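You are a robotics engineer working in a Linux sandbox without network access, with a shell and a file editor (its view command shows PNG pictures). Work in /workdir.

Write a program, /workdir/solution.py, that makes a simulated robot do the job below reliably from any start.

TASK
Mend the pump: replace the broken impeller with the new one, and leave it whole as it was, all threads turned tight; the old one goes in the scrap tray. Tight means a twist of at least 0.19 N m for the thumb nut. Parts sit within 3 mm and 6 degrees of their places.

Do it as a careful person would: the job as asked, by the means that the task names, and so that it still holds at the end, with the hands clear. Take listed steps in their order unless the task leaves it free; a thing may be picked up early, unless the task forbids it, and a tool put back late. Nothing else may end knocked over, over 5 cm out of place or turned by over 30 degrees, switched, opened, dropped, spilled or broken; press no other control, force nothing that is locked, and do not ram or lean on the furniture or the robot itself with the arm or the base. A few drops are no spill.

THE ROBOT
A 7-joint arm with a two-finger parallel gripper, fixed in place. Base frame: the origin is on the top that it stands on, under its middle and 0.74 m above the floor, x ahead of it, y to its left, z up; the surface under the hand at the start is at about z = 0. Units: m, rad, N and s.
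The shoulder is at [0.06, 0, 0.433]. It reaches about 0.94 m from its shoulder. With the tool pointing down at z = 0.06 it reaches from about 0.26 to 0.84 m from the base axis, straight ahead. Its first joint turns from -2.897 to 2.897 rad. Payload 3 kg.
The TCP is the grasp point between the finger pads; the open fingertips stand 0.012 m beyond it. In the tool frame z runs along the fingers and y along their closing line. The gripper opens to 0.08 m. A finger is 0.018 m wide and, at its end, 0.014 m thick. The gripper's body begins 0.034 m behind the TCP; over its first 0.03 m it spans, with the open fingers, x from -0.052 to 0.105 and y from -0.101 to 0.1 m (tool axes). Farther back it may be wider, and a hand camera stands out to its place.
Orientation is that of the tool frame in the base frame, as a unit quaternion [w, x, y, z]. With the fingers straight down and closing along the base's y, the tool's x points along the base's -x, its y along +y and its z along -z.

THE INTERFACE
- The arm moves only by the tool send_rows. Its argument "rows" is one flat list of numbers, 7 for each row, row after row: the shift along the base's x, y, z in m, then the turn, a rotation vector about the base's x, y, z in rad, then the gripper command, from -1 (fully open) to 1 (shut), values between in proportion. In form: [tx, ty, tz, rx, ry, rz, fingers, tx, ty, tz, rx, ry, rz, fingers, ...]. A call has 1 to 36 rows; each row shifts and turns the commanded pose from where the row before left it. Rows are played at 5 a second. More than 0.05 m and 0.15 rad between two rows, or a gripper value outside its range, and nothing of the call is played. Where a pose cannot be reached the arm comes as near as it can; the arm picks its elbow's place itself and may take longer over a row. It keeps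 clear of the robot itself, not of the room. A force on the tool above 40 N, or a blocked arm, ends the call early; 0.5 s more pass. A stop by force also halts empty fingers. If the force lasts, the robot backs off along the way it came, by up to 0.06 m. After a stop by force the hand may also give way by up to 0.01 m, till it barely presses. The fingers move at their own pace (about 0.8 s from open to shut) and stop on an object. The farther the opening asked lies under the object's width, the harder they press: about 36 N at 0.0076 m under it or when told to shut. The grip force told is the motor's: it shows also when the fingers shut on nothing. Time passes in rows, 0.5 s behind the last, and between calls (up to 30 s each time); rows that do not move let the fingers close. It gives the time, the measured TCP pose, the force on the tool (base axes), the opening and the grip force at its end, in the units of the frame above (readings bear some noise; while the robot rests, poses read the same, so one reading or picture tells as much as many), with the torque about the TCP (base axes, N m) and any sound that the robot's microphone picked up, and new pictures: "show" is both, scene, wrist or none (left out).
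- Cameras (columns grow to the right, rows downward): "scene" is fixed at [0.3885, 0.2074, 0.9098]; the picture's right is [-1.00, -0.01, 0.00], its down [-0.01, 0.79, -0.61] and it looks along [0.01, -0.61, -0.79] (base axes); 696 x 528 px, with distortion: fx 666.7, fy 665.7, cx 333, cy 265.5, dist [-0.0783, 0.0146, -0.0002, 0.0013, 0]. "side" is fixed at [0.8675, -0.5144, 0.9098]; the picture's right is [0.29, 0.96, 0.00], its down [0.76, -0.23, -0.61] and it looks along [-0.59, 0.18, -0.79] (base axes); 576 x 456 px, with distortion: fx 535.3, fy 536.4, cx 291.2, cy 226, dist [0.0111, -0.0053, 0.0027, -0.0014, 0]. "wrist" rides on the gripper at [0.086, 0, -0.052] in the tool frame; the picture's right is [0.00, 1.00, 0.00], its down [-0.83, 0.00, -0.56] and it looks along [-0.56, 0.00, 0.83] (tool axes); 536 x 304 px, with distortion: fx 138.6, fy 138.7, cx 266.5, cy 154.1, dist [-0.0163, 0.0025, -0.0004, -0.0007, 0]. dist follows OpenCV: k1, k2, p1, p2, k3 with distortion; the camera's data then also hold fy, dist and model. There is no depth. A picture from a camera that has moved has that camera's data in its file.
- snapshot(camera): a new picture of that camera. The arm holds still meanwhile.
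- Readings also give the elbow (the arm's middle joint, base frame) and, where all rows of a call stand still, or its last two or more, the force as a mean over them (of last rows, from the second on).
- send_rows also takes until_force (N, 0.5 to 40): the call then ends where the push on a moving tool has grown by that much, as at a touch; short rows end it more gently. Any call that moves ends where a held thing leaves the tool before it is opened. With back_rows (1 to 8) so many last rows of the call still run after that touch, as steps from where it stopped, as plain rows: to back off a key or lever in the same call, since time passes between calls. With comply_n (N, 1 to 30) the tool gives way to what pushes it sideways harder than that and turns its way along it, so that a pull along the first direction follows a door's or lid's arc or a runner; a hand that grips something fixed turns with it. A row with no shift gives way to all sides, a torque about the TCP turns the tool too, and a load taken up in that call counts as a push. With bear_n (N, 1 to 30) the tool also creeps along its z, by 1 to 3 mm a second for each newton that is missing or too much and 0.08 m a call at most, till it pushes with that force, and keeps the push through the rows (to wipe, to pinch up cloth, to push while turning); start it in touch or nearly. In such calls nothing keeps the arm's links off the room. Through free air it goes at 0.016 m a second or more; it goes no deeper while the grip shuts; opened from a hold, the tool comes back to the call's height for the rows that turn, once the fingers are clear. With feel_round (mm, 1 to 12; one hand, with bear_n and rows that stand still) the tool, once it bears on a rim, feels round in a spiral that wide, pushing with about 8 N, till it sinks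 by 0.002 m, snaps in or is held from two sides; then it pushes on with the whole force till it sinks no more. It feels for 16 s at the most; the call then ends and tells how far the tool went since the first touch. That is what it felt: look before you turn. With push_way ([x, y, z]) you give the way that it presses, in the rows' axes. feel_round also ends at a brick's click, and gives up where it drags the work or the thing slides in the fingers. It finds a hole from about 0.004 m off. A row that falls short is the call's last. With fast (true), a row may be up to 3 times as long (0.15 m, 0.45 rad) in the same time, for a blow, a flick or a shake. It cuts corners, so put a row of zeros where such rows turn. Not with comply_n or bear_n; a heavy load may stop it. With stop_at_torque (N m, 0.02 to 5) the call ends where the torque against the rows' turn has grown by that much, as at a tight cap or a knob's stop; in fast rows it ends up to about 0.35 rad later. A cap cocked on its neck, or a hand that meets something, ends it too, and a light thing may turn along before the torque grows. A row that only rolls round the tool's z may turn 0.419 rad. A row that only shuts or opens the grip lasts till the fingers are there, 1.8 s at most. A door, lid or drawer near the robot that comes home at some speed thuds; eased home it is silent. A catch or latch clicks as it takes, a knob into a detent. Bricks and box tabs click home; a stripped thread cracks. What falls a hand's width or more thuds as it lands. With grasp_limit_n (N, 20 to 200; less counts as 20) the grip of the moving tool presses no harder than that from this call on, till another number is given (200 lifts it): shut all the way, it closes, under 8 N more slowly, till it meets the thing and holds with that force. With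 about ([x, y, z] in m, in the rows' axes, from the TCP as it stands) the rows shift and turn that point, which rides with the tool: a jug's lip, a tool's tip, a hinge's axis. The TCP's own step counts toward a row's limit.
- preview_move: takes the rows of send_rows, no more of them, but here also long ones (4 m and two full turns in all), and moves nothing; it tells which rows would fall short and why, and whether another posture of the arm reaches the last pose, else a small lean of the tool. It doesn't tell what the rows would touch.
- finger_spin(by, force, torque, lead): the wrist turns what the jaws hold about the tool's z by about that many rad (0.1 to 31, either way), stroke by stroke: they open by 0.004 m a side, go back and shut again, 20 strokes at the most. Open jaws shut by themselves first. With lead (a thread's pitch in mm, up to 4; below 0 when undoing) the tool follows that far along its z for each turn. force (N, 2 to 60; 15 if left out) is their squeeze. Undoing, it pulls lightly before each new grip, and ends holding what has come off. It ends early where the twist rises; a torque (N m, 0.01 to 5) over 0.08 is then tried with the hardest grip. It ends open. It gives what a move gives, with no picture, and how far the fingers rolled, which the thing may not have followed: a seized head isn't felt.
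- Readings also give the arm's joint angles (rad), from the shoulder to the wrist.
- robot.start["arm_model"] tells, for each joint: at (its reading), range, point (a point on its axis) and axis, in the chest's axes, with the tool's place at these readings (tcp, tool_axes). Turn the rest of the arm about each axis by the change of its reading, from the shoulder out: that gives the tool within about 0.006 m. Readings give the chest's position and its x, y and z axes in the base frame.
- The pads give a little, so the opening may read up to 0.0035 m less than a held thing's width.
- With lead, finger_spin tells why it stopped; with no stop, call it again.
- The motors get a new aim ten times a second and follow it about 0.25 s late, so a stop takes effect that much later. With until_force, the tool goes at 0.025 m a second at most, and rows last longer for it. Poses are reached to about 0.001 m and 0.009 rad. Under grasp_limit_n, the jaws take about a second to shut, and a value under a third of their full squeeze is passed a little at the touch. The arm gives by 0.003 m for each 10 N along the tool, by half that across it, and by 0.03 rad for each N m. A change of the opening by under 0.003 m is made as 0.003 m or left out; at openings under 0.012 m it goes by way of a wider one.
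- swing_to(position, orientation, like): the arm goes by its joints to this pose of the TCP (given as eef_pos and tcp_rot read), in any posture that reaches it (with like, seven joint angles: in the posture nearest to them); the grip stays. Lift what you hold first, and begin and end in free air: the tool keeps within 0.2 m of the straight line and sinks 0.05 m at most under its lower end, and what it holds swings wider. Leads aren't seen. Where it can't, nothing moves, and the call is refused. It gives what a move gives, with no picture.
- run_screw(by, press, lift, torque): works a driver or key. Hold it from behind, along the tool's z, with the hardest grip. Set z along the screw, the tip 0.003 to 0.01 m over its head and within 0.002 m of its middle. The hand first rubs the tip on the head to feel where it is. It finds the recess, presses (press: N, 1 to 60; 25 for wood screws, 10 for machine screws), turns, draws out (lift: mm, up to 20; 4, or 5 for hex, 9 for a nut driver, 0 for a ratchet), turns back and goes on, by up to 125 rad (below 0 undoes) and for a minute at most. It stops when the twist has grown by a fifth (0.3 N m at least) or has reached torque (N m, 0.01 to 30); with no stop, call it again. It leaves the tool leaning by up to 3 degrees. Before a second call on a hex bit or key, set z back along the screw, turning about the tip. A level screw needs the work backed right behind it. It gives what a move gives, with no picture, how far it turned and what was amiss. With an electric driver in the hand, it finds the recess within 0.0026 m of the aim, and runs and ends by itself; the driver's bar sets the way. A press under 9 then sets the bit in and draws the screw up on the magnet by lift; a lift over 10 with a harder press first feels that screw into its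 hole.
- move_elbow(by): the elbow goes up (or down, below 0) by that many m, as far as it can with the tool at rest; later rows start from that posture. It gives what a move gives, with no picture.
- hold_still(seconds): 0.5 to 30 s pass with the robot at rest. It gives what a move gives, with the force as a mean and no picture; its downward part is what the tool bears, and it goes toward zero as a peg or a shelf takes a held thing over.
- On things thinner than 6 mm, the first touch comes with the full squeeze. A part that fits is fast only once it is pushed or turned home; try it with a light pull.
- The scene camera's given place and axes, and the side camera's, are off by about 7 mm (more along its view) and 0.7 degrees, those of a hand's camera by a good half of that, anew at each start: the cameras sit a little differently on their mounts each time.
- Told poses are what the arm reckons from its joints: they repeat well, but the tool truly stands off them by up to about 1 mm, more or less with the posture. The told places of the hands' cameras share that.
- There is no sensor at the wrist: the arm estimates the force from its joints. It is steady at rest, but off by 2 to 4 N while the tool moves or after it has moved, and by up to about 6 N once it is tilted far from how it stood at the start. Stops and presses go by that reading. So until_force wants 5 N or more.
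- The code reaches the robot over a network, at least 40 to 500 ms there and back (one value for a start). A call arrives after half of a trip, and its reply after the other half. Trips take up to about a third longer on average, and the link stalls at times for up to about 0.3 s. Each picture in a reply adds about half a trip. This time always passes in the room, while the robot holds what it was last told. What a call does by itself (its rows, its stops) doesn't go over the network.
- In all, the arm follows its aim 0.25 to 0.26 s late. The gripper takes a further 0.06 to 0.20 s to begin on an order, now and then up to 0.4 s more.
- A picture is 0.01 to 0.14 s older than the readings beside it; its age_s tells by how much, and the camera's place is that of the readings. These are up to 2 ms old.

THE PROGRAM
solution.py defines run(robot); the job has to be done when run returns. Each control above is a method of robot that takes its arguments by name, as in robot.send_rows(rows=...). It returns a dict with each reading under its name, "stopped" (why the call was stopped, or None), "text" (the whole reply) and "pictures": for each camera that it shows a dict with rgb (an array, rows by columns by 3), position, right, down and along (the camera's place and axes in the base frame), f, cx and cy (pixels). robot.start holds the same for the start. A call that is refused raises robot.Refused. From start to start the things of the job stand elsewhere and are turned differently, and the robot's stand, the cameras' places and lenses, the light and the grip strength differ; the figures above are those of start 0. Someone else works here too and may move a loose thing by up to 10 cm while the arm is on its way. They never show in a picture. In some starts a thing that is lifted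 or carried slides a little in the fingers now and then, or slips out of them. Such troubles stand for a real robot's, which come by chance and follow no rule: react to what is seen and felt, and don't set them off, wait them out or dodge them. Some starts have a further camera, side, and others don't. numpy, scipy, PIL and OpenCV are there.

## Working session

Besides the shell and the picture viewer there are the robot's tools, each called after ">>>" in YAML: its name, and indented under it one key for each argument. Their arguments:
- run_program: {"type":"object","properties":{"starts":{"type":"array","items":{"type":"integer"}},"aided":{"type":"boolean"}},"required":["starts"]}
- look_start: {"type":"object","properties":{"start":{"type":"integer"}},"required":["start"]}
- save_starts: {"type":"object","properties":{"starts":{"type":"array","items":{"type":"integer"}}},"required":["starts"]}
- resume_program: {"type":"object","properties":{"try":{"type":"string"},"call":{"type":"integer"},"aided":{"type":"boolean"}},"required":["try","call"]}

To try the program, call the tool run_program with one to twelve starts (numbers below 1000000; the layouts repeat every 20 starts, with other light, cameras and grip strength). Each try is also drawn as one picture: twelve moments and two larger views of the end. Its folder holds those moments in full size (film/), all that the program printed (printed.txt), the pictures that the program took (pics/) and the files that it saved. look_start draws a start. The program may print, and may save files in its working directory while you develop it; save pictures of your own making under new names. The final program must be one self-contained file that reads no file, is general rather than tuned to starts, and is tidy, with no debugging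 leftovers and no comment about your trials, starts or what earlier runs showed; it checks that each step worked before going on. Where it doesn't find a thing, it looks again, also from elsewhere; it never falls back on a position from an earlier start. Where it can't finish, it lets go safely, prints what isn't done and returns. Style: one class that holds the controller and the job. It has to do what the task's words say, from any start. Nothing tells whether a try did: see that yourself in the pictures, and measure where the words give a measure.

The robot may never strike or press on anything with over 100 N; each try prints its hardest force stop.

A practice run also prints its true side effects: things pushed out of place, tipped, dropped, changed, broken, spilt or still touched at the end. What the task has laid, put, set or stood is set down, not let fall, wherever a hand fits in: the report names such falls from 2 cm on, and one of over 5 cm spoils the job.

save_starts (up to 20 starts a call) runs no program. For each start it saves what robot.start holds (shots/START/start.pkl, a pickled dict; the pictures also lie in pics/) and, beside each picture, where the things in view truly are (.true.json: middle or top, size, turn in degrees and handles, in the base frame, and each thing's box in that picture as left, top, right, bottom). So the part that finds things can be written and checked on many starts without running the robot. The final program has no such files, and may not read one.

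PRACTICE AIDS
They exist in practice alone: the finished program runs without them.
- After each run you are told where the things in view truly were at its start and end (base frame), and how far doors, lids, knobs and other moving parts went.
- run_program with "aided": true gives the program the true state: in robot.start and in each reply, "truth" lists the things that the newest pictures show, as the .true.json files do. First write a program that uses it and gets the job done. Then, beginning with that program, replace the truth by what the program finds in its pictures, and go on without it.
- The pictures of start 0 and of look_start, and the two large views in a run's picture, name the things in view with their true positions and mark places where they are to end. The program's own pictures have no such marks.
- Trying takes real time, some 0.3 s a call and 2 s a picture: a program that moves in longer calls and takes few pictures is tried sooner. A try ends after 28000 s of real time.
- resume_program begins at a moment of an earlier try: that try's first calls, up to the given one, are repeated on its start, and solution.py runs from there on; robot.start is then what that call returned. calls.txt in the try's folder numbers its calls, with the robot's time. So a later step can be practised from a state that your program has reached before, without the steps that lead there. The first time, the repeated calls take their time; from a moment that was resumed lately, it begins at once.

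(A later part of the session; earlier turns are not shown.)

```bash
cd /workdir; cat top.py
```

```text
"""Mends the pump: thumb nuts and housing off, broken impeller to the scrap tray, new one in, all back on and tight.

Things are modelled as sets of convex prisms. They are found in the pictures by colour, measured by their edges, and
fitted by touch. A stance of the hand is (x, y, z, yaw, pitch), with the fingers pointing down at pitch 0.
"""
from contextlib import suppress
from itertools import product
from types import SimpleNamespace

import cv2
import numpy as np
from scipy.ndimage import maximum_filter
from scipy.spatial.transform import Rotation

PI = np.pi

# Materials: log brightness, log(R/G) and log(B/G) against the bench top, then how far each may stray.
TOP, WHITE, BLACK, WOOD, RED, BRASS, BLUE, ANY = range(8)
TONES = np.array([
    [[-0.2, 0.01, 0.00], [1.5, 0.08, 0.13]],
    [[0.30, 0.18, 0.11], [1.0, 0.07, 0.16]],
    [[-0.95, 0.16, 0.09], [0.7, 0.10, 0.19]],
    [[-0.1, 0.36, -0.16], [1.5, 0.13, 0.17]],
    [[-0.3, 1.05, 0.03], [1.5, 0.40, 0.22]],
    [[-0.6, 0.35, -0.75], [1.0, 0.28, 0.42]],
    [[-0.5, -0.12, 0.48], [1.0, 0.20, 0.25]]], np.float32)


def placed(x=0.0, y=0.0, z=0.0, yaw=0.0, pitch=0.0, roll=0.0):
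    """The 4 x 4 pose with this origin and these angles."""
    pose = np.eye(4)
    pose[:3, :3] = Rotation.from_euler("ZYX", [yaw, pitch, roll]).as_matrix()
    pose[:3, 3] = x, y, z
    return pose


def apply(pose, points):
    return np.asarray(points) @ pose[:3, :3].T + pose[:3, 3]


def heading(pose):
    return np.arctan2(pose[1, 0], pose[0, 0])


def wrapped(angle, period=2 * PI):
    return (angle + period / 2) % period - period / 2


def prism(foot, head, material, smooth=False):
    """A convex solid between two polygons, which run counter-clockwise as seen from its head."""
    return np.array([foot, head], float), material, smooth


def disc(radius, z0, z1, material, x=0.0):
    ring = [(x + radius * np.cos(a), radius * np.sin(a)) for a in np.arange(20) * PI / 10]
    return prism([(*p, z0) for p in ring], [(*p, z1) for p in ring], material, True)


def block(x0, x1, y0, y1, z0, z1, material=ANY):
    ring = [(x0, y0), (x1, y0), (x1, y1), (x0, y1)]
    return prism([(*p, z0) for p in ring], [(*p, z1) for p in ring], material)


def moved(pose, solids):
    return [(apply(pose, rings), material, smooth) for rings, material, smooth in solids]


def corners(solids):
    return np.vstack([rings.reshape(-1, 3) for rings, _, _ in solids])


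def skin(solids):
    """Points all along the solids' edges."""
    return np.vstack([np.linspace(rings, other, count).reshape(-1, 3) for rings, _, smooth in solids
                      for other, count in ((rings[::-1], 13), (np.roll(rings, 1, 1), 1 if smooth else 21))])


def faces(rings):
    """Outward normals and offsets of a prism's faces: its sides, then its foot and its head."""
    foot, head = rings
    along = np.roll(foot, -1, 0) - foot
    axis = np.cross(along[0], along[1])
    normals = np.vstack([np.cross(along, head - foot), -axis, axis])
    normals /= np.linalg.norm(normals, axis=1)[:, None]
    return normals, np.sum(normals * np.vstack([foot, foot[0], head[0]]), 1)


def cast(eye, targets, solids, shrink=0.0):
    """How far each ray from the eye gets (1 is at its target) and the material that it meets."""
    rays = targets - eye
    depth, met = np.full(len(rays), np.inf), np.full(len(rays), TOP)
    for rings, material, _ in solids:
        normals, offsets = faces(rings)
        rate = rays @ normals.T + 1e-12
        t = (offsets - shrink - normals @ eye) / rate
        enter = np.where(rate < 0, t, 0).max(1)
        hit = (enter < np.where(rate > 0, t, np.inf).min(1)) & (enter < depth)
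        depth[hit], met[hit] = enter[hit], material
    return depth, met


def outline(eye, solids, spacing):
    """Evenly spaced points on the edges that face the eye, and the edges' directions there."""
    starts, ends = [], []
    for rings, _, smooth in solids:
        normals, offsets = faces(rings)
        front = normals @ eye > offsets
        side, before = front[:-2], np.roll(front[:-2], 1)
        upright = side != before if smooth else side | before
        starts += [rings[0][side | front[-2]], rings[1][side | front[-1]], rings[0][upright]]
        ends += [np.roll(rings[0], -1, 0)[side | front[-2]], np.roll(rings[1], -1, 0)[side | front[-1]], rings[1][upright]]
    starts, steps = np.vstack(starts), np.vstack(ends) - np.vstack(starts)
    lengths = np.linalg.norm(steps, axis=1)
    run = np.cumsum(lengths)
    at = np.arange(spacing / 2, run[-1], spacing)
    edge = np.searchsorted(run, at)
    ways = steps[edge] / lengths[edge, None]
    return starts[edge] + ways * (at - run[edge] + lengths[edge])[:, None], ways


def impeller(material, vanes):
    vane = [block(-0.0202, 0.0202, -0.0014, 0.0014, 0.002, 0.014, material)]
    hub = [disc(0.0204, 0, 0.002, material), disc(0.0076, 0.002, 0.025, material), disc(0.0031, 0.023, 0.0252, ANY)]
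    return hub + [solid for yaw in vanes for solid in moved(placed(yaw=yaw), vane)]


def gripper(gap):
    """Fingers and body in the tool frame."""
    solids = [block(-0.034, 0.034, -0.104, 0.104, -0.11, -0.034)]
    tip = block(-0.0105, 0.0105, gap / 2 - 0.001, gap / 2 + 0.015, -0.008, 0.0125)
    root = block(-0.013, 0.013, gap / 2 + 0.002, gap / 2 + 0.03, -0.034, 0)
    finger = [tip, prism(root[0][0], tip[0][0], ANY)]
    return solids + finger + moved(placed(yaw=PI), finger)


# The things of the job. Each stands on its own z = 0; the pump's x runs through both studs.
STUD = 0.054
NUT = [disc(0.0086, 0, 0.034, BRASS), disc(0.0131, 0.034, 0.0483, BLACK)]
HOUSING = [disc(0.0293, 0, 0.035, WHITE), disc(0.0152, 0.035, 0.06, WHITE), disc(0.0119, 0.059, 0.0602, ANY),
           block(-STUD, STUD, -0.0088, 0.0088, 0, 0.0058, WHITE),
           disc(0.0121, 0, 0.006, WHITE, STUD), disc(0.0121, 0, 0.006, WHITE, -STUD),
           *moved(placed(z=0.0182, roll=PI / 2), [disc(0.0109, 0.026, 0.0572, WHITE)])]
MOTOR = [block(-0.0894, 0.0894, -0.0594, 0.0594, 0, 0.013, WOOD), block(-0.033, 0.033, -0.027, 0.027, 0.013, 0.045),
         block(-0.021, 0.021, 0.027, 0.051, 0.018, 0.042, BLUE), disc(0.0322, 0.045, 0.06, BLACK),
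         block(-0.065, 0.065, -0.0114, 0.0114, 0.054, 0.0598, BLACK)]
NEW_IMPELLER, OLD_IMPELLER = impeller(WHITE, (0, PI / 2)), impeller(WOOD, (0,))
PUMP = MOTOR + moved(placed(z=0.06), HOUSING) + moved(placed(STUD, 0, 0.066), NUT) + moved(placed(-STUD, 0, 0.066), NUT)
TRAY = [block(-0.0635, 0.0635, -0.049, 0.049, 0, 0.0245, RED)]
TRAY_WALLS = [block(-0.0635, 0.0635, -0.049, 0.049, 0, 0.004, RED)] + [
    solid for yaw in (0, PI) for solid in moved(placed(yaw=yaw), [block(0.058, 0.0635, -0.049, 0.049, 0, 0.0245, RED),
                                                                   block(-0.0635, 0.0635, 0.043, 0.049, 0, 0.0245, RED)])]
LEAFLET = moved(placed(y=-0.076, roll=-0.521), [block(-0.21, 0.21, -0.001, 0.001, 0, 0.303, WHITE)])


def make_view(picture, hand=(), mount=np.eye(4)):
    """A picture with its camera, how like each material its pixels are, and which of them the hand leaves open."""
    rgb = picture["rgb"].astype(np.float32) + 8
    logs = cv2.GaussianBlur(np.log(rgb), (0, 0), 0.6)
    tone = np.dstack([logs.mean(2), logs[..., 0] - logs[..., 1], logs[..., 2] - logs[..., 1]])
    tone -= np.median(tone[(tone[..., 1] < 0) & (tone[..., 1] + tone[..., 2] < -0.26)], 0)
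    likeness = np.array([1 / (1 + np.sum(((tone - middle) / width) ** 2, 2) ** 3) for middle, width in TONES])
    likeness /= likeness.sum(0) - np.minimum(likeness[WHITE], likeness[BLACK]) + 0.05
    camera = np.eye(4)
    camera[:3] = np.transpose([picture[key] for key in ("right", "down", "along", "position")])
    camera[:3, :3] = Rotation.from_matrix(camera[:3, :3]).as_matrix()
    view = dict(camera=camera @ mount, focal=np.array([picture["f"], picture.get("fy", picture["f"])]),
                middle=np.array([picture["cx"], picture["cy"]]), dist=np.array(picture.get("dist", np.zeros(5))),
                rgb=cv2.GaussianBlur(rgb, (0, 0), 0.6))
    view["open"] = np.isinf(trace(view, hand)[0]).astype(np.float32)
    return {**view, "likeness": likeness * view["open"]}


def trace(view, solids):
    """For each pixel, how far ahead of the camera it meets the solids, and their material there."""
    height, width = view["rgb"].shape[:2]
    grid = (np.dstack(np.indices((height, width))[::-1])[::2, ::2] + 0.5 - view["middle"]) / view["focal"]
    rays = np.insert(cv2.undistortPoints(grid.reshape(-1, 1, 2), np.eye(3), view["dist"])[:, 0], 2, 1, 1)
    return [np.kron(each.reshape(grid.shape[:2]), np.ones((2, 2), int))[:height, :width]
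            for each in cast(view["camera"][:3, 3], apply(view["camera"], rays), solids)]


def against(view, solids):
    """The view with these known solids counted as bare bench, so that only what is strange to them stands out."""
    depth, met = trace(view, solids)
    expected = met == np.arange(ANY)[:, None, None]
    likeness = view["likeness"] * np.where(expected, np.float32(0.2), np.float32(1))
    likeness[TOP] = np.sum(view["likeness"] * expected, 0)
    return {**view, "likeness": likeness * (met != ANY), "open": view["open"] * (met != ANY), "depth": np.float32(depth.clip(0, 9))}


def project(view, points):
    local = (points - view["camera"][:3, 3]) @ view["camera"][:3, :3]
    x, y = np.moveaxis(local[..., :2] / np.maximum(local[..., 2:], 1e-4), -1, 0)
    k1, k2, p1, p2, k3 = view["dist"]
    r2 = np.minimum(x * x + y * y, 1.3 * np.sum((view["middle"] / view["focal"]) ** 2))
    radial = 1 + r2 * (k1 + r2 * (k2 + r2 * k3))
    u = x * radial + 2 * p1 * np.clip(x * y, -r2, r2) + p2 * (r2 + 2 * np.minimum(x * x, r2))
    v = y * radial + 2 * p2 * np.clip(x * y, -r2, r2) + p1 * (r2 + 2 * np.minimum(y * y, r2))
    return np.stack([u, v], -1) * view["focal"] + view["middle"]


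def sample(image, pixels):
    """The image at a two-dimensional array of pixels; 0 outside it."""
    return cv2.remap(image, np.clip(pixels, -99, 9999).astype(np.float32), None, cv2.INTER_LINEAR)


def in_sight(view, points, solids):
    """Which points lie in the picture, clear of the hand and not behind these solids."""
    depth, _ = cast(view["camera"][:3, 3], points, solids, 1e-4)
    return (depth > 1) & (sample(view["open"], project(view, points)[None])[0] > 0.9)


def edges(view, solids, others, reach):
    """Visible edge points of the solids, their normals in the picture, where the picture has them, and how clearly."""
    eye = view["camera"][:3, 3]
    points, ways = outline(eye, solids, 1.5 * np.linalg.norm(corners(solids).mean(0) - eye) / view["focal"][0])
    seen = in_sight(view, points, [*solids, *others])
    points, ways = points[seen], ways[seen]
    pixels = project(view, points)
    if not len(points):
        return points, pixels, pixels, np.zeros(0)
    normals = (project(view, points + 1e-4 * ways) - pixels)[:, ::-1] * (1, -1)
    normals /= np.linalg.norm(normals, axis=1)[:, None] + 1e-12
    steps = np.arange(-reach - 1, reach + 1.1, 0.25)
    lines = pixels[:, None] + normals[:, None] * steps[:, None]
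    across, unhidden = sample(view["rgb"], lines), sample(view["open"], lines) > 0.9
    change = (across[:, 6:] - across[:, :-6]) / across.mean((1, 2))[:, None, None]
    slope = np.linalg.norm(change - 0.7 * change.mean(2, keepdims=True), axis=2) / 0.15
    before, here, after, steps = slope[:, :-2], slope[:, 1:-1], slope[:, 2:], steps[4:-4]
    clarity = np.minimum(here, 1) * (here >= np.maximum(before, after)) * unhidden[:, 8:] * unhidden[:, :-8]
    best = np.arange(len(points)), np.argmax(clarity * np.exp(-(steps / reach) ** 2), 1)
    between = (before - after)[best] / np.minimum((before - 2 * here + after)[best], -1e-6)
    return points, normals, pixels + normals * (steps[best[1]] + 0.125 * np.clip(between, -1, 1))[:, None], clarity[best]


def fit(views, solids, pose_of, spread, reaches=(3, 2, 1.5, 1.5), others=(), mount_of=lambda p: np.eye(4)):
    """Lays the solids' edges on the pictures'. Gives the parameters, each held near 0 by its spread, and the share that fits."""
    p = np.zeros(len(spread))

    def remounted(q):
        return [{**view, "camera": view["camera"] @ mount_of(q)} for view in views]

    def misses(q):
        step = pose_of(q) @ np.linalg.inv(pose_of(p))
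        return np.concatenate([np.sum((project(view, apply(step, points)) - seen) * normals, 1)
                               for view, (points, normals, seen, _) in zip(remounted(q), found)])

    for reach in reaches:
        found = [edges(view, moved(pose_of(p), solids), others, reach) for view in remounted(p)]
        clarity = np.concatenate([match[3] for match in found])
        if len(clarity) < 20:
            return p, 0.0
        miss = left = misses(p)
        slopes = np.transpose([misses(p + 0.01 * step) - miss for step in np.diag(spread)]) / 0.01
        for _ in range(5):
            weighted = slopes.T * clarity / (1 + (left / (0.3 * reach)) ** 2)
            change = -np.linalg.solve(weighted @ slopes + 3 * np.eye(len(p)), weighted @ miss + 3 * p / spread)
            left = miss + slopes @ change
        p = p + change * spread
    return p, float(np.mean(clarity / (1 + (left / 0.7) ** 2)))


def extent(solids):
    return np.ptp(corners(solids), axis=0).max()


def match(views, solids, size, shifts=np.zeros((1, 3))):
    """How well the colours on both sides of the solids' edges agree with them, from 0 to 1, for each shift."""
    sums, counts, wanted = np.zeros((ANY, len(shifts))), np.zeros((ANY, len(shifts))), np.zeros(ANY)
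    for view in views:
        eye = view["camera"][:3, 3]
        points, ways = outline(eye, solids, size / 14)
        across = np.cross(points - eye, ways)
        across *= size / (np.linalg.norm(across, axis=1)[:, None] + 1e-12)
        points = np.vstack([points + across * step for step in (-0.1, -0.04, 0.04, 0.1)])
        _, materials = cast(eye, points, solids)
        for material in set(materials) - {ANY}:
            pixels = project(view, points[materials == material] + shifts[:, None])
            sums[material] += sample(view["likeness"][material], pixels).sum(1)
            counts[material] += sample(view["open"], pixels).sum(1)
            wanted[material] += pixels.shape[1]
    shares = (sums + 0.02 * wanted[:, None] + 0.02) / (0.8 * counts + 0.22 * wanted[:, None] + 1)
    weights = np.sqrt(wanted[1:]) + 1e-6
    return shares[TOP] ** 0.4 * np.exp(0.6 * weights @ np.log(shares[1:]) / weights.sum())


def sweep(views, solids, place, span, yaws):
    """The best colour match within span of a place and among these yaws, as (score, x, y, yaw)."""
    ticks = np.linspace(-span, span, 9)
    shifts = np.array([(x, y, 0) for x in ticks for y in ticks])
    found = []
    for yaw in yaws:
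        scores = match(views, moved(placed(*place, 0, yaw), solids), extent(solids), shifts)
        found.append((scores.max(), *(place + shifts[scores.argmax(), :2]), yaw))
    return max(found)


def blobs(view, solids, material, others=(), count=5):
    """The places on the bench where a patch of this material and about this size has bare top round it."""
    cell = 0.004
    ticks = np.arange(-0.9, 0.9, cell)
    x, y = np.meshgrid(ticks, ticks)
    height = np.mean(corners([solid for solid in solids if solid[1] == material])[:, 2])
    pixels = project(view, np.dstack([x, y, np.full_like(x, height)]))
    inner, outer = int(0.5 * extent(solids) / cell) | 1, int(1.3 * extent(solids) / cell + 6) | 1
    patch, top = (sample(view["likeness"][m], pixels) for m in (material, TOP))
    score = cv2.blur(patch, (inner, inner)) * cv2.blur(top, (outer, outer)) ** 2 * (np.abs(np.hypot(x, y) - 0.52) < 0.38)
    peaks = np.argwhere((score == cv2.dilate(score, np.ones((2 * inner + 1,) * 2))) & (score > 0.03))
    places = ticks[peaks[np.argsort(-score[tuple(peaks.T)]), ::-1]]
    return places[in_sight(view, np.insert(places, 2, height, 1), others)][:count] if len(places) else []


def settle(views, solids, period, places, others=(), keep=5):
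    """Looks for the solids, standing on the bench near each place. Gives (score, pose) for the likeliest, best first."""
    size, found = extent(solids), []
    yaws = np.arange(0, period - 1e-6, PI / 12) if period else np.zeros(1)
    for _, x, y, yaw in sorted((sweep(views, solids, place, 0.3 * size, yaws) for place in places), reverse=True)[:keep]:
        _, x, y, yaw = sweep(views, solids, np.array((x, y)), 0.12 * size, yaw + PI / 36 * np.arange(-3, 4) if period else yaws)
        wide = min(round(0.04 * size * views[0]["focal"][0] / np.linalg.norm(views[0]["camera"][:3, 3] - (x, y, 0))), 6)
        fits = []
        for turn in yaws if period < PI else [0.0]:
            def pose_of(p):
                return placed(x + p[0], y + p[1], 0, yaw + turn + p[2] * bool(period))
            p, share = fit(views, solids, pose_of, (size / 10, size / 10, 0.1), (max(3, 2 * wide), max(2, wide), 2, 1.5, 1.5), others)
            fits.append((share, pose_of(p)))
        share, pose = max(fits, key=lambda entry: entry[0])
        found.append((share * match(views, moved(pose, solids), size)[0], pose))
    return sorted(found, key=lambda entry: -entry[0])


def clumps(views, solids, material, middle, span):
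    """(score, place) for the spots in space near middle where all views agree on a patch of this material and size."""
    cell = 0.005
    ticks = np.arange(-span, span, cell)
    grid = np.stack(np.meshgrid(middle[0] + ticks, middle[1] + ticks, np.arange(0.012, 0.115, 0.012)), -1)
    inner, outer = int(0.4 * extent(solids) / cell) | 1, int(1.3 * extent(solids) / cell + 4) | 1
    votes, count = np.log(0.05), 1
    for view in views:
        pixels = project(view, grid).reshape(len(grid), -1, 2)
        images = view["likeness"][material], view["likeness"][TOP], view["open"], view["depth"]
        patch, top, unhidden, depth = (sample(image, pixels).reshape(grid.shape[:3]) for image in images)
        seen = unhidden * (depth > (grid - view["camera"][:3, 3]) @ view["camera"][:3, 2])
        bare = (cv2.blur(top, (outer, outer)) + 0.01) / (cv2.blur(unhidden, (outer, outer)) + 0.02)
        votes, count = votes + seen * np.log(cv2.blur(patch, (inner, inner)) * bare + 0.02), count + seen
    score = np.exp(votes / count) * (count > 2.5)
    peaks = (score == maximum_filter(score, (2 * inner + 3, 2 * inner + 3, 7))) & (score > 0.06)
    return sorted(zip(score[peaks], grid[peaks]), key=lambda entry: -entry[0])


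def refine(views, solids, period, pose, others):
    """Fits the solids freely, from about this pose. Gives (score, pose); sinking into the bench spoils the score."""
    size, middle = extent(solids), corners(solids)[:, 2].mean()

    def pose_of(p):
        return pose @ placed(p[0], p[1], p[2] + middle, p[3] * bool(period), p[4], p[5]) @ placed(z=-middle)

    p, share = fit(views, solids, pose_of, (size / 10,) * 3 + (0.15,) * 3, (5, 4, 3, 2, 2, 1.5, 1.5), others)
    solids = moved(pose_of(p), solids)
    return share * match(views, solids, size)[0] / (1 + (min(corners(solids)[:, 2].min(), 0) / 0.006) ** 4), pose_of(p)


def tumbled(views, solids, material, period, place, others):
    """Looks for the solids lying any way round, with their patch of this material near a place. Gives (score, pose)."""
    size, found = extent(solids), []
    centre = placed(*-corners([solid for solid in solids if solid[1] == material]).mean(0))
    cube = np.indices((5, 5, 5)).reshape(3, -1).T - 2

    def shifted(pose, step):
        there = moved(pose @ centre, solids)
        shifts = cube * step + (0, 0, max(-corners(there)[:, 2].min() + step, 0))
        scores = match(views, there, size, shifts)
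        return scores.max(), placed(*shifts[scores.argmax()]) @ pose

    for tilt in np.arange(7) * PI / 6:
        ways = np.linspace(0, 2 * PI, max(round(12 * np.sin(tilt)), 1), endpoint=False)
        spins = np.arange(0, max(period - 0.01, 0.01), PI / 6)
        tries = [shifted(placed(*place, way, tilt) @ placed(yaw=spin), size / 12) for way in ways for spin in spins]
        for _, pose in sorted(tries, key=lambda entry: -entry[0])[:2]:
            for angle in (0.26, 0.26, 0.13):
                turns = [np.zeros(3), *np.eye(3) * angle, *np.eye(3) * -angle]
                pose = max((shifted(pose @ placed(0, 0, 0, *turn), size * angle / 8) for turn in turns), key=lambda entry: entry[0])[1]
            found.append(refine(views, solids, period, pose @ centre, others))
    return max(found, key=lambda entry: entry[0])
```

```bash
cd /workdir; cat dev.py; echo ------; cat s5.py; echo -----; cat s4.py; echo ----; cat res.py; echo ---; cat lg.sh; echo ---; cat off.py; echo; ls runs | tail -30; nproc; free -g
```

```text
# ---- development harness ----
import pickle as _pk, traceback as _tb, os as _os, time as _time
RESUME = None
_log = open('log.txt', 'w'); _os.makedirs('snaps', exist_ok=True)
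def _w(*a): print(*a, file=_log, flush=True)
_SKIP=('time_s','eef_pos','tcp_rot','wrist_','finger_','joint ang','elbow','chest','joints allow','mean force')
class _Proxy:
    def __init__(s, r): s.r=r; s.start=r.start; s.Refused=r.Refused; s.n=0; s.m=None; s.truth=None; s.last=r.start
    def __getattr__(s, name):
        f=getattr(s.r,name)
        def call(**kw):
            r=f(**kw); s.n+=1
            if name=='snapshot':
                cam=kw['camera']; m=s.m; s.truth=r.get('truth')
                p=dict(r['pictures'][cam]); p['rgb']=cv2.imencode('.png',p['rgb'])[1]
                _pk.dump(dict(cam=cam,pic=p,p=s.last['eef_pos'],q=s.last['tcp_rot'],gap=s.last['finger_gap'],truth=s.truth,mount=m.mounts[cam],held=m.held and m.held.name,in_hand=m.in_hand,
                              poses=[t.pose for t in m.things]),open(f'snaps/{s.n}.pkl','wb'))
                _w(f'#{s.n} snap {cam}')
                if s.truth and m.held:
                    for t in s.truth:
                        if t['name'].split()[-1]==m.held.name.split()[-1] and np.linalg.norm(np.subtract(t['centre'],s.last['eef_pos']))<.04:
                            _w('      true in hand',(apply(np.linalg.inv(m.tool),t['centre'])*1e3).round(0),'tilt',t['tilt'])
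            elif 'eef_pos' in r:
                s.last=r; old=s.m.reading; s.m.reading=r; st=s.m.stance; s.m.reading=old
                o={k:v for k,v in kw.items() if k!='rows'}
                _w(f"#{s.n} {name[:4]}{len(kw.get('rows',[]))//7} {o or ''} t={r['time_s']} p={r['eef_pos']} y={np.degrees(st[3]):.0f} pi={np.degrees(st[4]):.0f} q={np.round(r['joint angles'],1)[[2,3,6]]} F={r['wrist_force']} Tz={r['wrist_torque'][2]} gap={r['finger_gap']}",
                   '|'.join(l for l in r['text'].split('\n') if not l.startswith(_SKIP))[:260])
            return r
        return call
def _fmt(P): return None if P is None else f"({P[0,3]:.4f},{P[1,3]:.4f},{P[2,3]:.4f},{np.degrees(heading(P)):.1f})"
_settle=settle
def settle(views,solids,*a,**k):
    r=_settle(views,solids,*a,**k); _w('      settle',len(solids),[f'{e[0]:.2f}{_fmt(e[1])}' for e in r[:3]]); return r
_fit=fit
def fit(views,solids,pose_of,spread,*a,**k):
    r=_fit(views,solids,pose_of,spread,*a,**k)
    if len(spread) in (5,9): _w('      fit',(r[0]*1e3).round(1),round(r[1],2))
    return r
def _tl(P): return f"{_fmt(P)} tilt {np.degrees(np.arccos(min(P[2,2],1))):.0f}"
_clumps=clumps
def clumps(*a):
    r=_clumps(*a); _w('      clumps',[(round(float(s),2),p.round(3).tolist()) for s,p in r[:3]]); return r
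_tumbled=tumbled
def tumbled(*a):
    r=_tumbled(*a); _w('      tumbled',round(r[0],2),_tl(r[1])); return r
_refine=refine
def refine(views,solids,period,pose,others):
    r=_refine(views,solids,period,pose,others)
    if len(views)==1: _w('      refine',round(r[0],2),((r[1]-pose)[:3,3]*1e3).round(1),_tl(r[1]))
    return r
import functools as _ft
def _trace(name):
    f=getattr(PumpMender,name)
    @_ft.wraps(f)
    def g(self,*a,**k):
        tag=name+' '+' '.join(x.name for x in a if hasattr(x,'name'))
        _w('>',tag)
        if name in ('take_off','scrap','refit','tighten','back_off','set_right'):
            _pk.dump({k:v for k,v in self.__dict__.items() if k!='robot'},open(f'snaps/state{self.robot.n}.pkl','wb'))
        try: r=f(self,*a,**k)
        except (RuntimeError,LookupError) as e: _w('!',tag,e); raise
        if name in ('ease','reaches'): _w('      =',round(float(r),3))
        if name=='feel_in_hand': _w('      in_hand',(self.in_hand[:3,3]*1e3).round(1),self.in_hand[:3,2].round(2))
        if name=='hunt' and self.robot.truth: _w('      truth',[(t['name'],t['centre'],t['tilt']) for t in self.robot.truth if t['name'].split()[-1]==a[0].name.split()[-1]])
        return r
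    setattr(PumpMender,name,g)
for _n in 'survey take_off scrap refit tighten back_off search pick_up unscrew screw_down slide_on put_down ease set_right hunt examine confirm reaches feel_in_hand nudge'.split():
    if hasattr(PumpMender,_n): _trace(_n)
class _Quit(Exception): pass
def run(robot):
    p=_Proxy(robot); m=PumpMender(p); p.m=m
    try:
        if RESUME:
            A=lambda a: None if a is None else np.array(a)
            for t,P,f,l,fa in zip(m.things,RESUME['poses'],RESUME['fitted'],RESUME['lost'],RESUME['fallen']): t.pose,t.fitted,t.lost_at,t.fallen=A(P),f,A(l),fa
            m.width=RESUME['width']
            m.mounts={k:A(v) for k,v in RESUME['mounts'].items()}; m.opening=RESUME['opening']; m.in_hand=A(RESUME['in_hand'])
            m.held=None if RESUME['held'] is None else m.things[RESUME['held']]; p.n=RESUME['call']
            script(m)
        else: m.mend()
    except _Quit: pass
    except Exception:
        _w(_tb.format_exc()); print(_tb.format_exc()[-700:])
    _w('END',[(t.name,_fmt(t.pose)) for t in m.things],'cpu',_time.process_time())
------
# stress: release carried parts mid-move (dev only)
_rng=None; _left=[5]
_send=PumpMender.send
def _drop_send(self,steps,**o):
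    global _rng
    if _rng is None and self.held: _rng=np.random.default_rng(int(abs(self.mounts['wrist'][0,3])*1e9)%100000+SEED)
    if self.held and not self.held.fitted and _left[0] and len(steps)>=6 and not o and abs(self.stance[4])<.2 and _rng.random()<.42:
        _left[0]-=1; k=int(_rng.integers(3,len(steps))); w=_rng.uniform(0,6.3); a=_rng.uniform(0,.14)
        rows=self.rows(steps[:k]); tip=np.array([0,0,.004,a*np.cos(w),a*np.sin(w),0])
        rows+=self.rows([tip]*2); self.opening=min(self.width+.012,.08)
        rows+=self.rows([tip+(steps[k][0],steps[k][1],0,0,0,0)]*2+[(0,0,.02,0,0,0)]*2); self.opening=0
        _w('INJECT',self.held.name)
        self.reading=self.robot.send_rows(rows=rows[:36*7])
        self.reading=self.robot.send_rows(rows=self.rows([(0,0,.02,0,0,0)]))
        return _send(self,[np.zeros(6)])
    return _send(self,steps,**o)
PumpMender.send=_drop_send
-----
def script(m):
    for part in (*m.nuts,m.housing,m.old,m.new):
        if part.pose is None or abs(part.pose[2,2]-1)>1e-6: print(part.name,m.persist(m.make_ready,part))
----
# python res.py RUN STATECALL script.py  -> solution.py that restores the state and runs script(m)
import sys, pickle, numpy as np, subprocess
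subprocess.run('sh build.sh',shell=True)
st=pickle.load(open(f'runs/{sys.argv[1]}/snaps/state{sys.argv[2]}.pkl','rb'))
L=lambda a: None if a is None else np.asarray(a).tolist()
T=st['things']
S=dict(lost=[L(getattr(t,'lost_at',None)) for t in T],fallen=[getattr(t,'fallen',False) for t in T],width=st.get('width',.014),poses=[L(t.pose) for t in T],fitted=[bool(t.fitted) for t in T],mounts={k:L(v) for k,v in st['mounts'].items()},opening=st['opening'],
       held=next((i for i,t in enumerate(T) if t is st['held']),None),in_hand=L(st['in_hand']),call=int(sys.argv[2]))
open('solution.py','a').write(f'\nRESUME={S!r}\n'+open(sys.argv[3]).read())
---
# sh lg.sh RUN_START PATTERN BEFORE AFTER [nth]
grep -v "snap \|^ *fit \|true in hand" runs/$1/log.txt | sed 's/the commanded pose.*//; s/approached as far as the arm can//; s/ F=\[[^]]*\] Tz=[-0-9.]*//' | awk -v p="$2" -v b=$3 -v a=$4 -v n=${5:-1} '{L[NR]=$0} $0~p{c++; if(c==n)k=NR} END{for(i=k-b;i<=k+a;i++)print substr(L[i],1,200)}'
---
# offline helpers on the dev logs
import pickle, sys, importlib, numpy as np, cv2
import job
from job import *
from mont import mont, crop
def snap(run,n):
    s=pickle.load(open(f'runs/{run}/snaps/{n}.pkl','rb')); s['pic']['rgb']=cv2.imdecode(s['pic']['rgb'],1); return s
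def tcp(s):
    T=placed(*s['p']); T[:3,:3]=Rotation.from_quat(np.roll(s['q'],-1)).as_matrix(); return T
def view(s):
    v=make_view(s['pic'],moved(tcp(s),gripper(s['gap'])),s['mount']); v['raw']=s['pic']['rgb']; return v
class Fake:
    Refused=Exception
    def __init__(s,sn): s.start=dict(pictures={'scene':0,'wrist':0,'side':0},eef_pos=sn['p'],tcp_rot=sn['q'],finger_gap=sn['gap'])
def mender(sn):
    m=PumpMender(Fake(sn))
    for t,p in zip(m.things,sn['poses']): t.pose=p
    return m
def draw(v,solids,k=4,box=None,col=(255,0,255)):
    eye=v['camera'][:3,3]
    pts,_=outline(eye,solids,0.0006); pts=pts[cast(eye,pts,solids,1e-4)[0]>1]
    px=project(v,pts); c=px.mean(0); r=box or int(np.ptp(px,axis=0).max()*0.9)+6
    M=np.array([[1/k,0,c[0]-r],[0,1/k,c[1]-r]])
    im=cv2.warpAffine(v['raw'],M,(2*r*k,2*r*k),flags=cv2.INTER_CUBIC|cv2.WARP_INVERSE_MAP)
    a=im.copy()
    for x,y in (px-c+r)*k: cv2.circle(a,(int(round(x)),int(round(y))),0,col,-1)
    return np.hstack([im,a])

018_start36
018_start37
018_start38
018_start39
019_start21
020_start20
020_start27
020_start28
020_start29
020_start35
020_start41
020_start42
020_start43
020_start44
020_start45
020_start46
020_start51
021_start35
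022_start29
022_start35
022_start43
022_start47
022_start48
022_start49
022_start50
022_start52
022_start53
022_start54
022_start56
022_start57
2
               total        used        free      shared  buff/cache   available
Mem:               3           0           3           0           0           3
Swap:              0           0           0
```

```bash
cd /workdir; for s in 43 47 56; do echo "=== $s"; grep -n "^!\|INJECT" runs/022_start$s/log.txt | awk '{$1=$1};1' | cut -c1-120 | head -50; done
```

```text
=== 43
125:! put_down the thumb nut slipped out of the fingers
126:! take_off thumb nut the thumb nut slipped out of the fingers
407:INJECT housing
411:! slide_on housing the housing slipped out of the fingers
412:! refit housing the housing slipped out of the fingers
481:INJECT thumb nut
485:! slide_on thumb nut the thumb nut slipped out of the fingers
486:! refit thumb nut the thumb nut slipped out of the fingers
487:! tighten thumb nut the thumb nut slipped out of the fingers
508:! set_right thumb nut the thumb nut leaves no room for the fingers
509:! refit thumb nut the thumb nut leaves no room for the fingers
510:! tighten thumb nut the thumb nut leaves no room for the fingers
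534:! set_right thumb nut the thumb nut leaves no room for the fingers
535:! refit thumb nut the thumb nut leaves no room for the fingers
536:! tighten thumb nut the thumb nut leaves no room for the fingers
560:! set_right thumb nut the thumb nut leaves no room for the fingers
561:! refit thumb nut the thumb nut leaves no room for the fingers
562:! tighten thumb nut the thumb nut leaves no room for the fingers
586:! set_right thumb nut the thumb nut leaves no room for the fingers
587:! refit thumb nut the thumb nut leaves no room for the fingers
588:! tighten thumb nut the thumb nut leaves no room for the fingers
612:! set_right thumb nut the thumb nut leaves no room for the fingers
613:! refit thumb nut the thumb nut leaves no room for the fingers
614:! tighten thumb nut the thumb nut leaves no room for the fingers
638:! set_right thumb nut the thumb nut leaves no room for the fingers
639:! refit thumb nut the thumb nut leaves no room for the fingers
640:! tighten thumb nut the thumb nut leaves no room for the fingers
664:! set_right thumb nut the thumb nut leaves no room for the fingers
665:! refit thumb nut the thumb nut leaves no room for the fingers
666:! tighten thumb nut the thumb nut leaves no room for the fingers
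690:! set_right thumb nut the thumb nut leaves no room for the fingers
691:! refit thumb nut the thumb nut leaves no room for the fingers
692:! tighten thumb nut the thumb nut leaves no room for the fingers
716:! set_right thumb nut the thumb nut leaves no room for the fingers
717:! refit thumb nut the thumb nut leaves no room for the fingers
718:! tighten thumb nut the thumb nut leaves no room for the fingers
742:! set_right thumb nut the thumb nut leaves no room for the fingers
743:! refit thumb nut the thumb nut leaves no room for the fingers
744:! tighten thumb nut the thumb nut leaves no room for the fingers
768:! set_right thumb nut the thumb nut leaves no room for the fingers
769:! refit thumb nut the thumb nut leaves no room for the fingers
770:! tighten thumb nut the thumb nut leaves no room for the fingers
=== 47
125:INJECT thumb nut
129:! put_down the thumb nut slipped out of the fingers
130:! take_off thumb nut the thumb nut slipped out of the fingers
181:! put_down the thumb nut slipped out of the fingers
182:! set_right thumb nut the thumb nut slipped out of the fingers
183:! take_off thumb nut the thumb nut slipped out of the fingers
409:! put_down the housing slipped out of the fingers
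410:! take_off housing the housing slipped out of the fingers
577:! put_down the housing slipped out of the fingers
578:! set_right housing the housing slipped out of the fingers
579:! take_off housing the housing slipped out of the fingers
662:! put_down the housing slipped out of the fingers
663:! set_right housing the housing slipped out of the fingers
664:! take_off housing the housing slipped out of the fingers
737:INJECT housing
741:! put_down the housing slipped out of the fingers
742:! set_right housing the housing slipped out of the fingers
743:! take_off housing the housing slipped out of the fingers
887:INJECT housing
891:! put_down the housing slipped out of the fingers
892:! set_right housing the housing slipped out of the fingers
893:! take_off housing the housing slipped out of the fingers
995:! set_right housing the housing leaves no room for the fingers
996:! take_off housing the housing leaves no room for the fingers
1095:! set_right housing the housing leaves no room for the fingers
1096:! take_off housing the housing leaves no room for the fingers
1207:! set_right housing the housing leaves no room for the fingers
1208:! take_off housing the housing leaves no room for the fingers
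1311:! set_right housing the housing leaves no room for the fingers
1312:! take_off housing the housing leaves no room for the fingers
1417:! set_right housing the housing leaves no room for the fingers
1418:! take_off housing the housing leaves no room for the fingers
1521:! set_right housing the housing leaves no room for the fingers
1522:! take_off housing the housing leaves no room for the fingers
1625:! set_right housing the housing leaves no room for the fingers
1626:! take_off housing the housing leaves no room for the fingers
=== 56
348:INJECT housing
352:! slide_on housing the housing slipped out of the fingers
353:! refit housing the housing slipped out of the fingers
437:INJECT housing
441:! slide_on housing the housing slipped out of the fingers
442:! refit housing the housing slipped out of the fingers
502:! pick_up thumb nut the thumb nut is not where it was
503:! refit thumb nut the thumb nut is not where it was
504:! tighten thumb nut the thumb nut is not where it was
576:INJECT thumb nut
580:! slide_on thumb nut the thumb nut slipped out of the fingers
581:! refit thumb nut the thumb nut slipped out of the fingers
582:! tighten thumb nut the thumb nut slipped out of the fingers
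722:INJECT thumb nut
726:! slide_on thumb nut the thumb nut slipped out of the fingers
727:! refit thumb nut the thumb nut slipped out of the fingers
728:! tighten thumb nut the thumb nut slipped out of the fingers
756:! set_right thumb nut the thumb nut cannot be reached
757:! refit thumb nut the thumb nut cannot be reached
758:! tighten thumb nut the thumb nut cannot be reached
2770:! put_down the arm does not reach that far
2771:! set_right thumb nut the arm does not reach that far
2772:! refit thumb nut the arm does not reach that far
2773:! tighten thumb nut the arm does not reach that far
4780:! put_down the arm does not reach that far
4781:! back_off the arm does not reach that far
6842:! put_down the arm does not reach that far
6843:! back_off the arm does not reach that far
8902:! put_down the arm does not reach that far
8903:! back_off the arm does not reach that far
10912:! put_down the arm does not reach that far
10913:! back_off the arm does not reach that far
12922:! put_down the arm does not reach that far
12923:! back_off the arm does not reach that far
14932:! put_down the arm does not reach that far
14933:! back_off the arm does not reach that far
16942:! put_down the arm does not reach that far
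16943:! back_off the arm does not reach that far
18952:! put_down the arm does not reach that far
18953:! back_off the arm does not reach that far
20962:! put_down the arm does not reach that far
20963:! back_off the arm does not reach that far
22972:! put_down the arm does not reach that far
22973:! back_off the arm does not reach that far
24982:! put_down the arm does not reach that far
24983:! back_off the arm does not reach that far
26992:! put_down the arm does not reach that far
26993:! back_off the arm does not reach that far
29002:! put_down the arm does not reach that far
29003:! back_off the arm does not reach that far
```

```bash
cd /workdir; ls runs/022_start43; cat runs/022_start43/printed.txt | head -30; ls runs/022_start43/film | head -20
```

```text
calls.txt
film
film.png
log.txt
pics
printed.txt
snaps
solution.py
Mishap: the thumb nut slipped out of the fingers.
Mishap: the housing slipped out of the fingers.
Mishap: the thumb nut slipped out of the fingers.
Mishap: the thumb nut leaves no room for the fingers.
Mishap: the thumb nut leaves no room for the fingers.
Mishap: the thumb nut leaves no room for the fingers.
Mishap: the thumb nut leaves no room for the fingers.
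Mishap: the thumb nut leaves no room for the fingers.
Mishap: the thumb nut leaves no room for the fingers.
Mishap: the thumb nut leaves no room for the fingers.
Mishap: the thumb nut leaves no room for the fingers.
Mishap: the thumb nut leaves no room for the fingers.
Mishap: the thumb nut leaves no room for the fingers.
Mishap: the thumb nut leaves no room for the fingers.
Not done: tighten the thumb nut, tighten the thumb nut.
00_0s.png
01_39s.png
02_86s.png
03_133s.png
04_216s.png
05_324s.png
06_526s.png
07_639s.png
08_754s.png
09_868s.png
10_982s.png
11_1097s.png
```

```bash
cd /workdir; sed -n 475,512p runs/022_start43/log.txt | cut -c1-260; echo; sed -n 722,800p runs/022_start56/log.txt | grep -v "snap " | cut -c1-330
```

```text
#252 send11 {'until_force': 6} t=462.4 p=[0.2206, 0.5668, 0.048] y=300 pi=0 q=[ 0.4  1.9 -0.4] F=[1.0, 0.7, 1.5] Tz=0.07 gap=0.0486 
#253 snap wrist
      settle 2 ['0.43(0.2204,0.5672,0.0000,0.0)']
#254 send1  t=464.1 p=[0.2207, 0.5668, 0.0482] y=300 pi=-0 q=[ 0.4  1.9 -0.3] F=[1.0, 1.2, 1.0] Tz=0.08 gap=0.0246 
#255 send4 {'until_force': 15} t=465.6 p=[0.2207, 0.5671, 0.0686] y=300 pi=-0 q=[ 0.4  1.9 -0.4] F=[1.6, 0.6, 0.6] Tz=-0.12 gap=0.0246 
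> slide_on thumb nut
INJECT thumb nut
#256 send16  t=469.7 p=[0.3078, 0.4643, 0.207] y=284 pi=31 q=[ 0.3  2.  -0.2] F=[0.9, 0.8, 0.1] Tz=-0.1 gap=0.0367 
#257 send1  t=471.1 p=[0.3078, 0.4649, 0.2265] y=284 pi=31 q=[ 0.3  2.  -0.2] F=[0.8, 1.0, 0.6] Tz=-0.19 gap=0.0 
#258 send1  t=472.0 p=[0.3079, 0.4649, 0.2265] y=284 pi=31 q=[ 0.3  2.  -0.2] F=[0.9, 1.0, 0.6] Tz=-0.2 gap=0.0 
! slide_on thumb nut the thumb nut slipped out of the fingers
! refit thumb nut the thumb nut slipped out of the fingers
! tighten thumb nut the thumb nut slipped out of the fingers
> back_off 
#259 send1  t=473.3 p=[0.3078, 0.4649, 0.2264] y=284 pi=31 q=[ 0.3  2.  -0.2] F=[0.8, 1.0, 0.7] Tz=-0.19 gap=0.04 
> tighten thumb nut
> refit thumb nut
> hunt thumb nut
#260 snap scene
#261 snap wrist
#262 snap side
      clumps [(0.22, [0.304, 0.527, 0.012]), (0.16, [0.124, 0.337, 0.036]), (0.12, [0.414, 0.492, 0.024])]
> examine thumb nut
#263 send23  t=481.0 p=[0.3046, 0.528, 0.1062] y=167 pi=-0 q=[0.1 2.  1.4] F=[0.4, 0.7, 1.6] Tz=-0.04 gap=0.0799 
#264 snap wrist
#265 send22  t=487.0 p=[0.3046, 0.5275, 0.1062] y=287 pi=0 q=[ 0.4  2.  -0.3] F=[-0.8, 1.5, 1.9] Tz=0.08 gap=0.0799 
#266 snap wrist
#267 send20  t=492.4 p=[0.3044, 0.5278, 0.1462] y=408 pi=-0 q=[ 0.8  2.  -2.3] F=[0.4, 1.0, 0.9] Tz=-0.03 gap=0.0799 
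#268 snap wrist
      clumps [(0.32, [0.309, 0.522, 0.024]), (0.09, [0.324, 0.467, 0.108]), (0.08, [0.254, 0.532, 0.108])]
      tumbled 0.47 (0.3253,0.5187,0.0268,9.8) tilt 107
      truth [('thumb nut', [0.299, 0.638, 0.025], 0), ('thumb nut', [0.305, 0.524, 0.02], 108)]
> set_right thumb nut
! set_right thumb nut the thumb nut leaves no room for the fingers
! refit thumb nut the thumb nut leaves no room for the fingers
! tighten thumb nut the thumb nut leaves no room for the fingers
> back_off 
#269 send1  t=524.1 p=[0.3045, 0.5278, 0.1462] y=408 pi=-0 q=[ 0.8  2.  -2.3] F=[0.5, 1.2, 0.9] Tz=-0.03 gap=0.04 

INJECT thumb nut
#389 send21  t=721.6 p=[0.1329, -0.4294, 0.2214] y=147 pi=-25 q=[-0.   2.8 -0.4] F=[-0.3, 1.6, 2.4] Tz=-0.03 gap=0.0363 stops so far: 1, the hardest at 40 N
#390 send1  t=722.8 p=[0.1325, -0.4293, 0.2414] y=147 pi=-25 q=[ 0.   2.8 -0.2] F=[-1.2, 0.7, 2.6] Tz=0.14 gap=0.0 stops so far: 1, the hardest at 40 N
#391 send1  t=723.6 p=[0.1325, -0.4293, 0.2414] y=147 pi=-25 q=[ 0.   2.8 -0.2] F=[-1.2, 0.7, 2.6] Tz=0.12 gap=0.0 stops so far: 1, the hardest at 40 N
! slide_on thumb nut the thumb nut slipped out of the fingers
! refit thumb nut the thumb nut slipped out of the fingers
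! tighten thumb nut the thumb nut slipped out of the fingers
> back_off 
#392 send1  t=724.8 p=[0.1325, -0.4293, 0.2414] y=147 pi=-25 q=[ 0.   2.8 -0.2] F=[-1.2, 0.7, 2.6] Tz=0.11 gap=0.0399 stops so far: 1, the hardest at 40 N
> tighten thumb nut
> refit thumb nut
> hunt thumb nut
      clumps [(0.29, [-0.078, -0.45, 0.012]), (0.18, [0.197, -0.52, 0.024]), (0.16, [0.022, -0.355, 0.024])]
> examine thumb nut
#396 send28  t=735.6 p=[-0.0788, -0.4492, 0.1161] y=-2 pi=0 q=[0.3 2.4 1.7] F=[0.3, 2.7, 0.3] Tz=-0.01 gap=0.0801 stops so far: 1, the hardest at 40 N
#398 send20  t=740.7 p=[-0.0783, -0.4511, 0.0759] y=118 pi=0 q=[ 0.4  2.3 -0.1] F=[-0.2, 1.2, -0.2] Tz=-0.01 gap=0.0801 stops so far: 1, the hardest at 40 N
#400 send21  t=746.1 p=[-0.078, -0.449, 0.126] y=238 pi=-0 q=[ 0.5  2.4 -2.3] F=[-1.4, 2.4, 1.3] Tz=0.19 gap=0.0801 stops so far: 1, the hardest at 40 N
      clumps [(0.32, [-0.083, -0.445, 0.012]), (0.08, [-0.033, -0.445, 0.084]), (0.07, [-0.103, -0.395, 0.096])]
      tumbled 0.4 (-0.0890,-0.4480,0.0075,7.4) tilt 82
      truth [('thumb nut', [0.23, -0.318, 0.025], 0), ('thumb nut', [-0.066, -0.443, 0.011], 84)]
> set_right thumb nut
> reaches 
      = 1.0
#403 send30  t=763.0 p=[-0.045, -0.4435, 0.1268] y=35 pi=-22 q=[-0.3  2.5 -0.2] F=[-0.5, 0.6, 0.4] Tz=0.06 gap=0.0387 stops so far: 1, the hardest at 40 N
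#404 send6  t=764.8 p=[-0.0394, -0.4405, 0.0619] y=8 pi=-25 q=[-0.7  2.4  0.7] F=[1.7, 1.7, -0.3] Tz=0.2 gap=0.0387 stops so far: 1, the hardest at 40 N
#405 send17 {'until_force': 6} t=768.8 p=[-0.059, -0.4435, 0.0226] y=8 pi=-25 q=[-0.6  2.2  0.5] F=[1.6, 0.5, -2.6] Tz=0.13 gap=0.0387 the forearm leant on something, up to 45 N|hardest press of base, trunk or arm so far: 43 N|stops so far: 2, the hardest at 40 N|stopped in row 17: the arm was blocked (forearm on something outsi
#406 send2 {'until_force': 6} t=769.8 p=[-0.0603, -0.4448, 0.0222] y=8 pi=-25 q=[-0.6  2.2  0.5] F=[0.6, 0.3, -1.4] Tz=0.1 gap=0.0387 the forearm leant on something, up to 44 N|hardest press of base, trunk or arm so far: 43 N|stops so far: 3, the hardest at 40 N|stopped in row 2: the arm was blocked (forearm on something outside
#407 send4  t=771.2 p=[-0.0384, -0.4405, 0.0621] y=8 pi=-25 q=[-0.7  2.4  0.7] F=[-1.2, 0.7, -1.4] Tz=0.05 gap=0.0387 hardest press of base, trunk or arm so far: 43 N|stops so far: 3, the hardest at 40 N
! set_right thumb nut the thumb nut cannot be reached
! refit thumb nut the thumb nut cannot be reached
! tighten thumb nut the thumb nut cannot be reached
> back_off 
#408 send1  t=772.0 p=[-0.0385, -0.4406, 0.0619] y=8 pi=-25 q=[-0.7  2.3  0.7] F=[-1.1, 1.2, -1.3] Tz=0.1 gap=0.0387 hardest press of base, trunk or arm so far: 43 N|stops so far: 3, the hardest at 40 N
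#409 send5  t=773.5 p=[-0.0387, -0.4405, 0.1595] y=8 pi=-25 q=[-1.   2.5  0.8] F=[-0.2, 1.5, 0.5] Tz=0.07 gap=0.0387 hardest press of base, trunk or arm so far: 43 N|stops so far: 3, the hardest at 40 N
> tighten thumb nut
> refit thumb nut
> hunt thumb nut
#410 send3  t=774.7 p=[-0.0387, -0.4411, 0.2005] y=8 pi=-25 q=[-1.2  2.6  0.8] F=[0.2, 1.9, -0.7] Tz=0.15 gap=0.0387 hardest press of base, trunk or arm so far: 43 N|stops so far: 3, the hardest at 40 N
      clumps [(0.36, [-0.079, -0.448, 0.012]), (0.16, [0.196, -0.523, 0.024]), (0.16, [0.021, -0.358, 0.024])]
> examine thumb nut
#414 send8  t=779.2 p=[-0.0792, -0.4478, 0.1255] y=-7 pi=-0 q=[-0.9  2.4  0.6] F=[-1.0, 2.8, 0.3] Tz=0.08 gap=0.0801 hardest press of base, trunk or arm so far: 43 N|stops so far: 3, the hardest at 40 N
#416 send20  t=784.3 p=[-0.0794, -0.4472, 0.076] y=112 pi=0 q=[-0.5  2.3 -1.5] F=[0.5, 0.4, -1.8] Tz=0.11 gap=0.0801 hardest press of base, trunk or arm so far: 43 N|stops so far: 3, the hardest at 40 N
#418 send20  t=789.5 p=[-0.0794, -0.4479, 0.1264] y=232 pi=-0 q=[-0.3  2.4 -3.1] F=[-0.2, 1.0, -1.0] Tz=0.03 gap=0.0801 hardest press of base, trunk or arm so far: 43 N|stops so far: 3, the hardest at 40 N
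      clumps [(0.29, [-0.079, -0.448, 0.012]), (0.09, [-0.039, -0.453, 0.096]), (0.07, [-0.029, -0.408, 0.072])]
      tumbled 0.39 (-0.0897,-0.4464,0.0088,62.5) tilt 83
      truth [('thumb nut', [0.23, -0.318, 0.025], 0), ('thumb nut', [-0.066, -0.443, 0.011], 84)]
> set_right thumb nut
> reaches 
      = 1.0
#421 send30  t=805.2 p=[-0.0434, -0.4415, 0.1262] y=32 pi=-22 q=[-0.3  2.2 -1.2] F=[0.2, 0.2, -1.4] Tz=0.01 gap=0.039 hardest press of base, trunk or arm so far: 43 N|stops so far: 3, the hardest at 40 N
#422 send6  t=807.0 p=[-0.0391, -0.4414, 0.0631] y=6 pi=-25 q=[-0.3  1.9 -1. ] F=[0.5, 0.9, -0.9] Tz=-0.08 gap=0.039 hardest press of base, trunk or arm so far: 43 N|stops so far: 3, the hardest at 40 N
#423 send17 {'until_force': 6} t=810.9 p=[-0.0613, -0.4427, 0.0175] y=7 pi=-25 q=[-0.3  1.8 -0.9] F=[1.0, 1.9, 0.1] Tz=0.22 gap=0.039 hardest press of base, trunk or arm so far: 43 N|stops so far: 3, the hardest at 40 N
#424 send1  t=811.9 p=[-0.0614, -0.4427, 0.0175] y=7 pi=-25 q=[-0.3  1.8 -0.9] F=[1.2, 1.9, -1.7] Tz=0.12 gap=0.024 hardest press of base, trunk or arm so far: 43 N|stops so far: 3, the hardest at 40 N
#425 send6 {'until_force': 15} t=813.6 p=[-0.0553, -0.4425, 0.0459] y=6 pi=-25 q=[-0.3  1.9 -0.9] F=[-0.5, 3.0, -2.4] Tz=0.07 gap=0.024 hardest press of base, trunk or arm so far: 43 N|stops so far: 3, the hardest at 40 N
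#426 send3  t=814.8 p=[-0.0552, -0.4422, 0.1009] y=7 pi=-25 q=[-0.2  2.  -1. ] F=[1.5, 0.8, -0.7] Tz=0.04 gap=0.024 hardest press of base, trunk or arm so far: 43 N|stops so far: 3, the hardest at 40 N
> put_down 
> feel_in_hand 
      true in hand [-1. -1.  7.] tilt 84
      fit [ -0.4   0.3   0.6 -11.1   0. ] 0.69
      fit [-4.5  0.1  0.2 -3.5  0. ] 0.51
      fit [-4.   0.2 -0.3  6.2  0. ] 0.51
      fit [ 3.3  0.2  0.4 -8.2  0. ] 0.39
      fit [ -0.4   0.3   0.6 -11.1   0. ] 0.69
      fit [  4.1   0.2   0.9 -15.6   0. ] 0.71
      fit [ 4.4  0.2  0.5 -8.9  0. ] 0.36
      fit [-1.7  0.2 -0.9 22.5  0. ] 0.63
```

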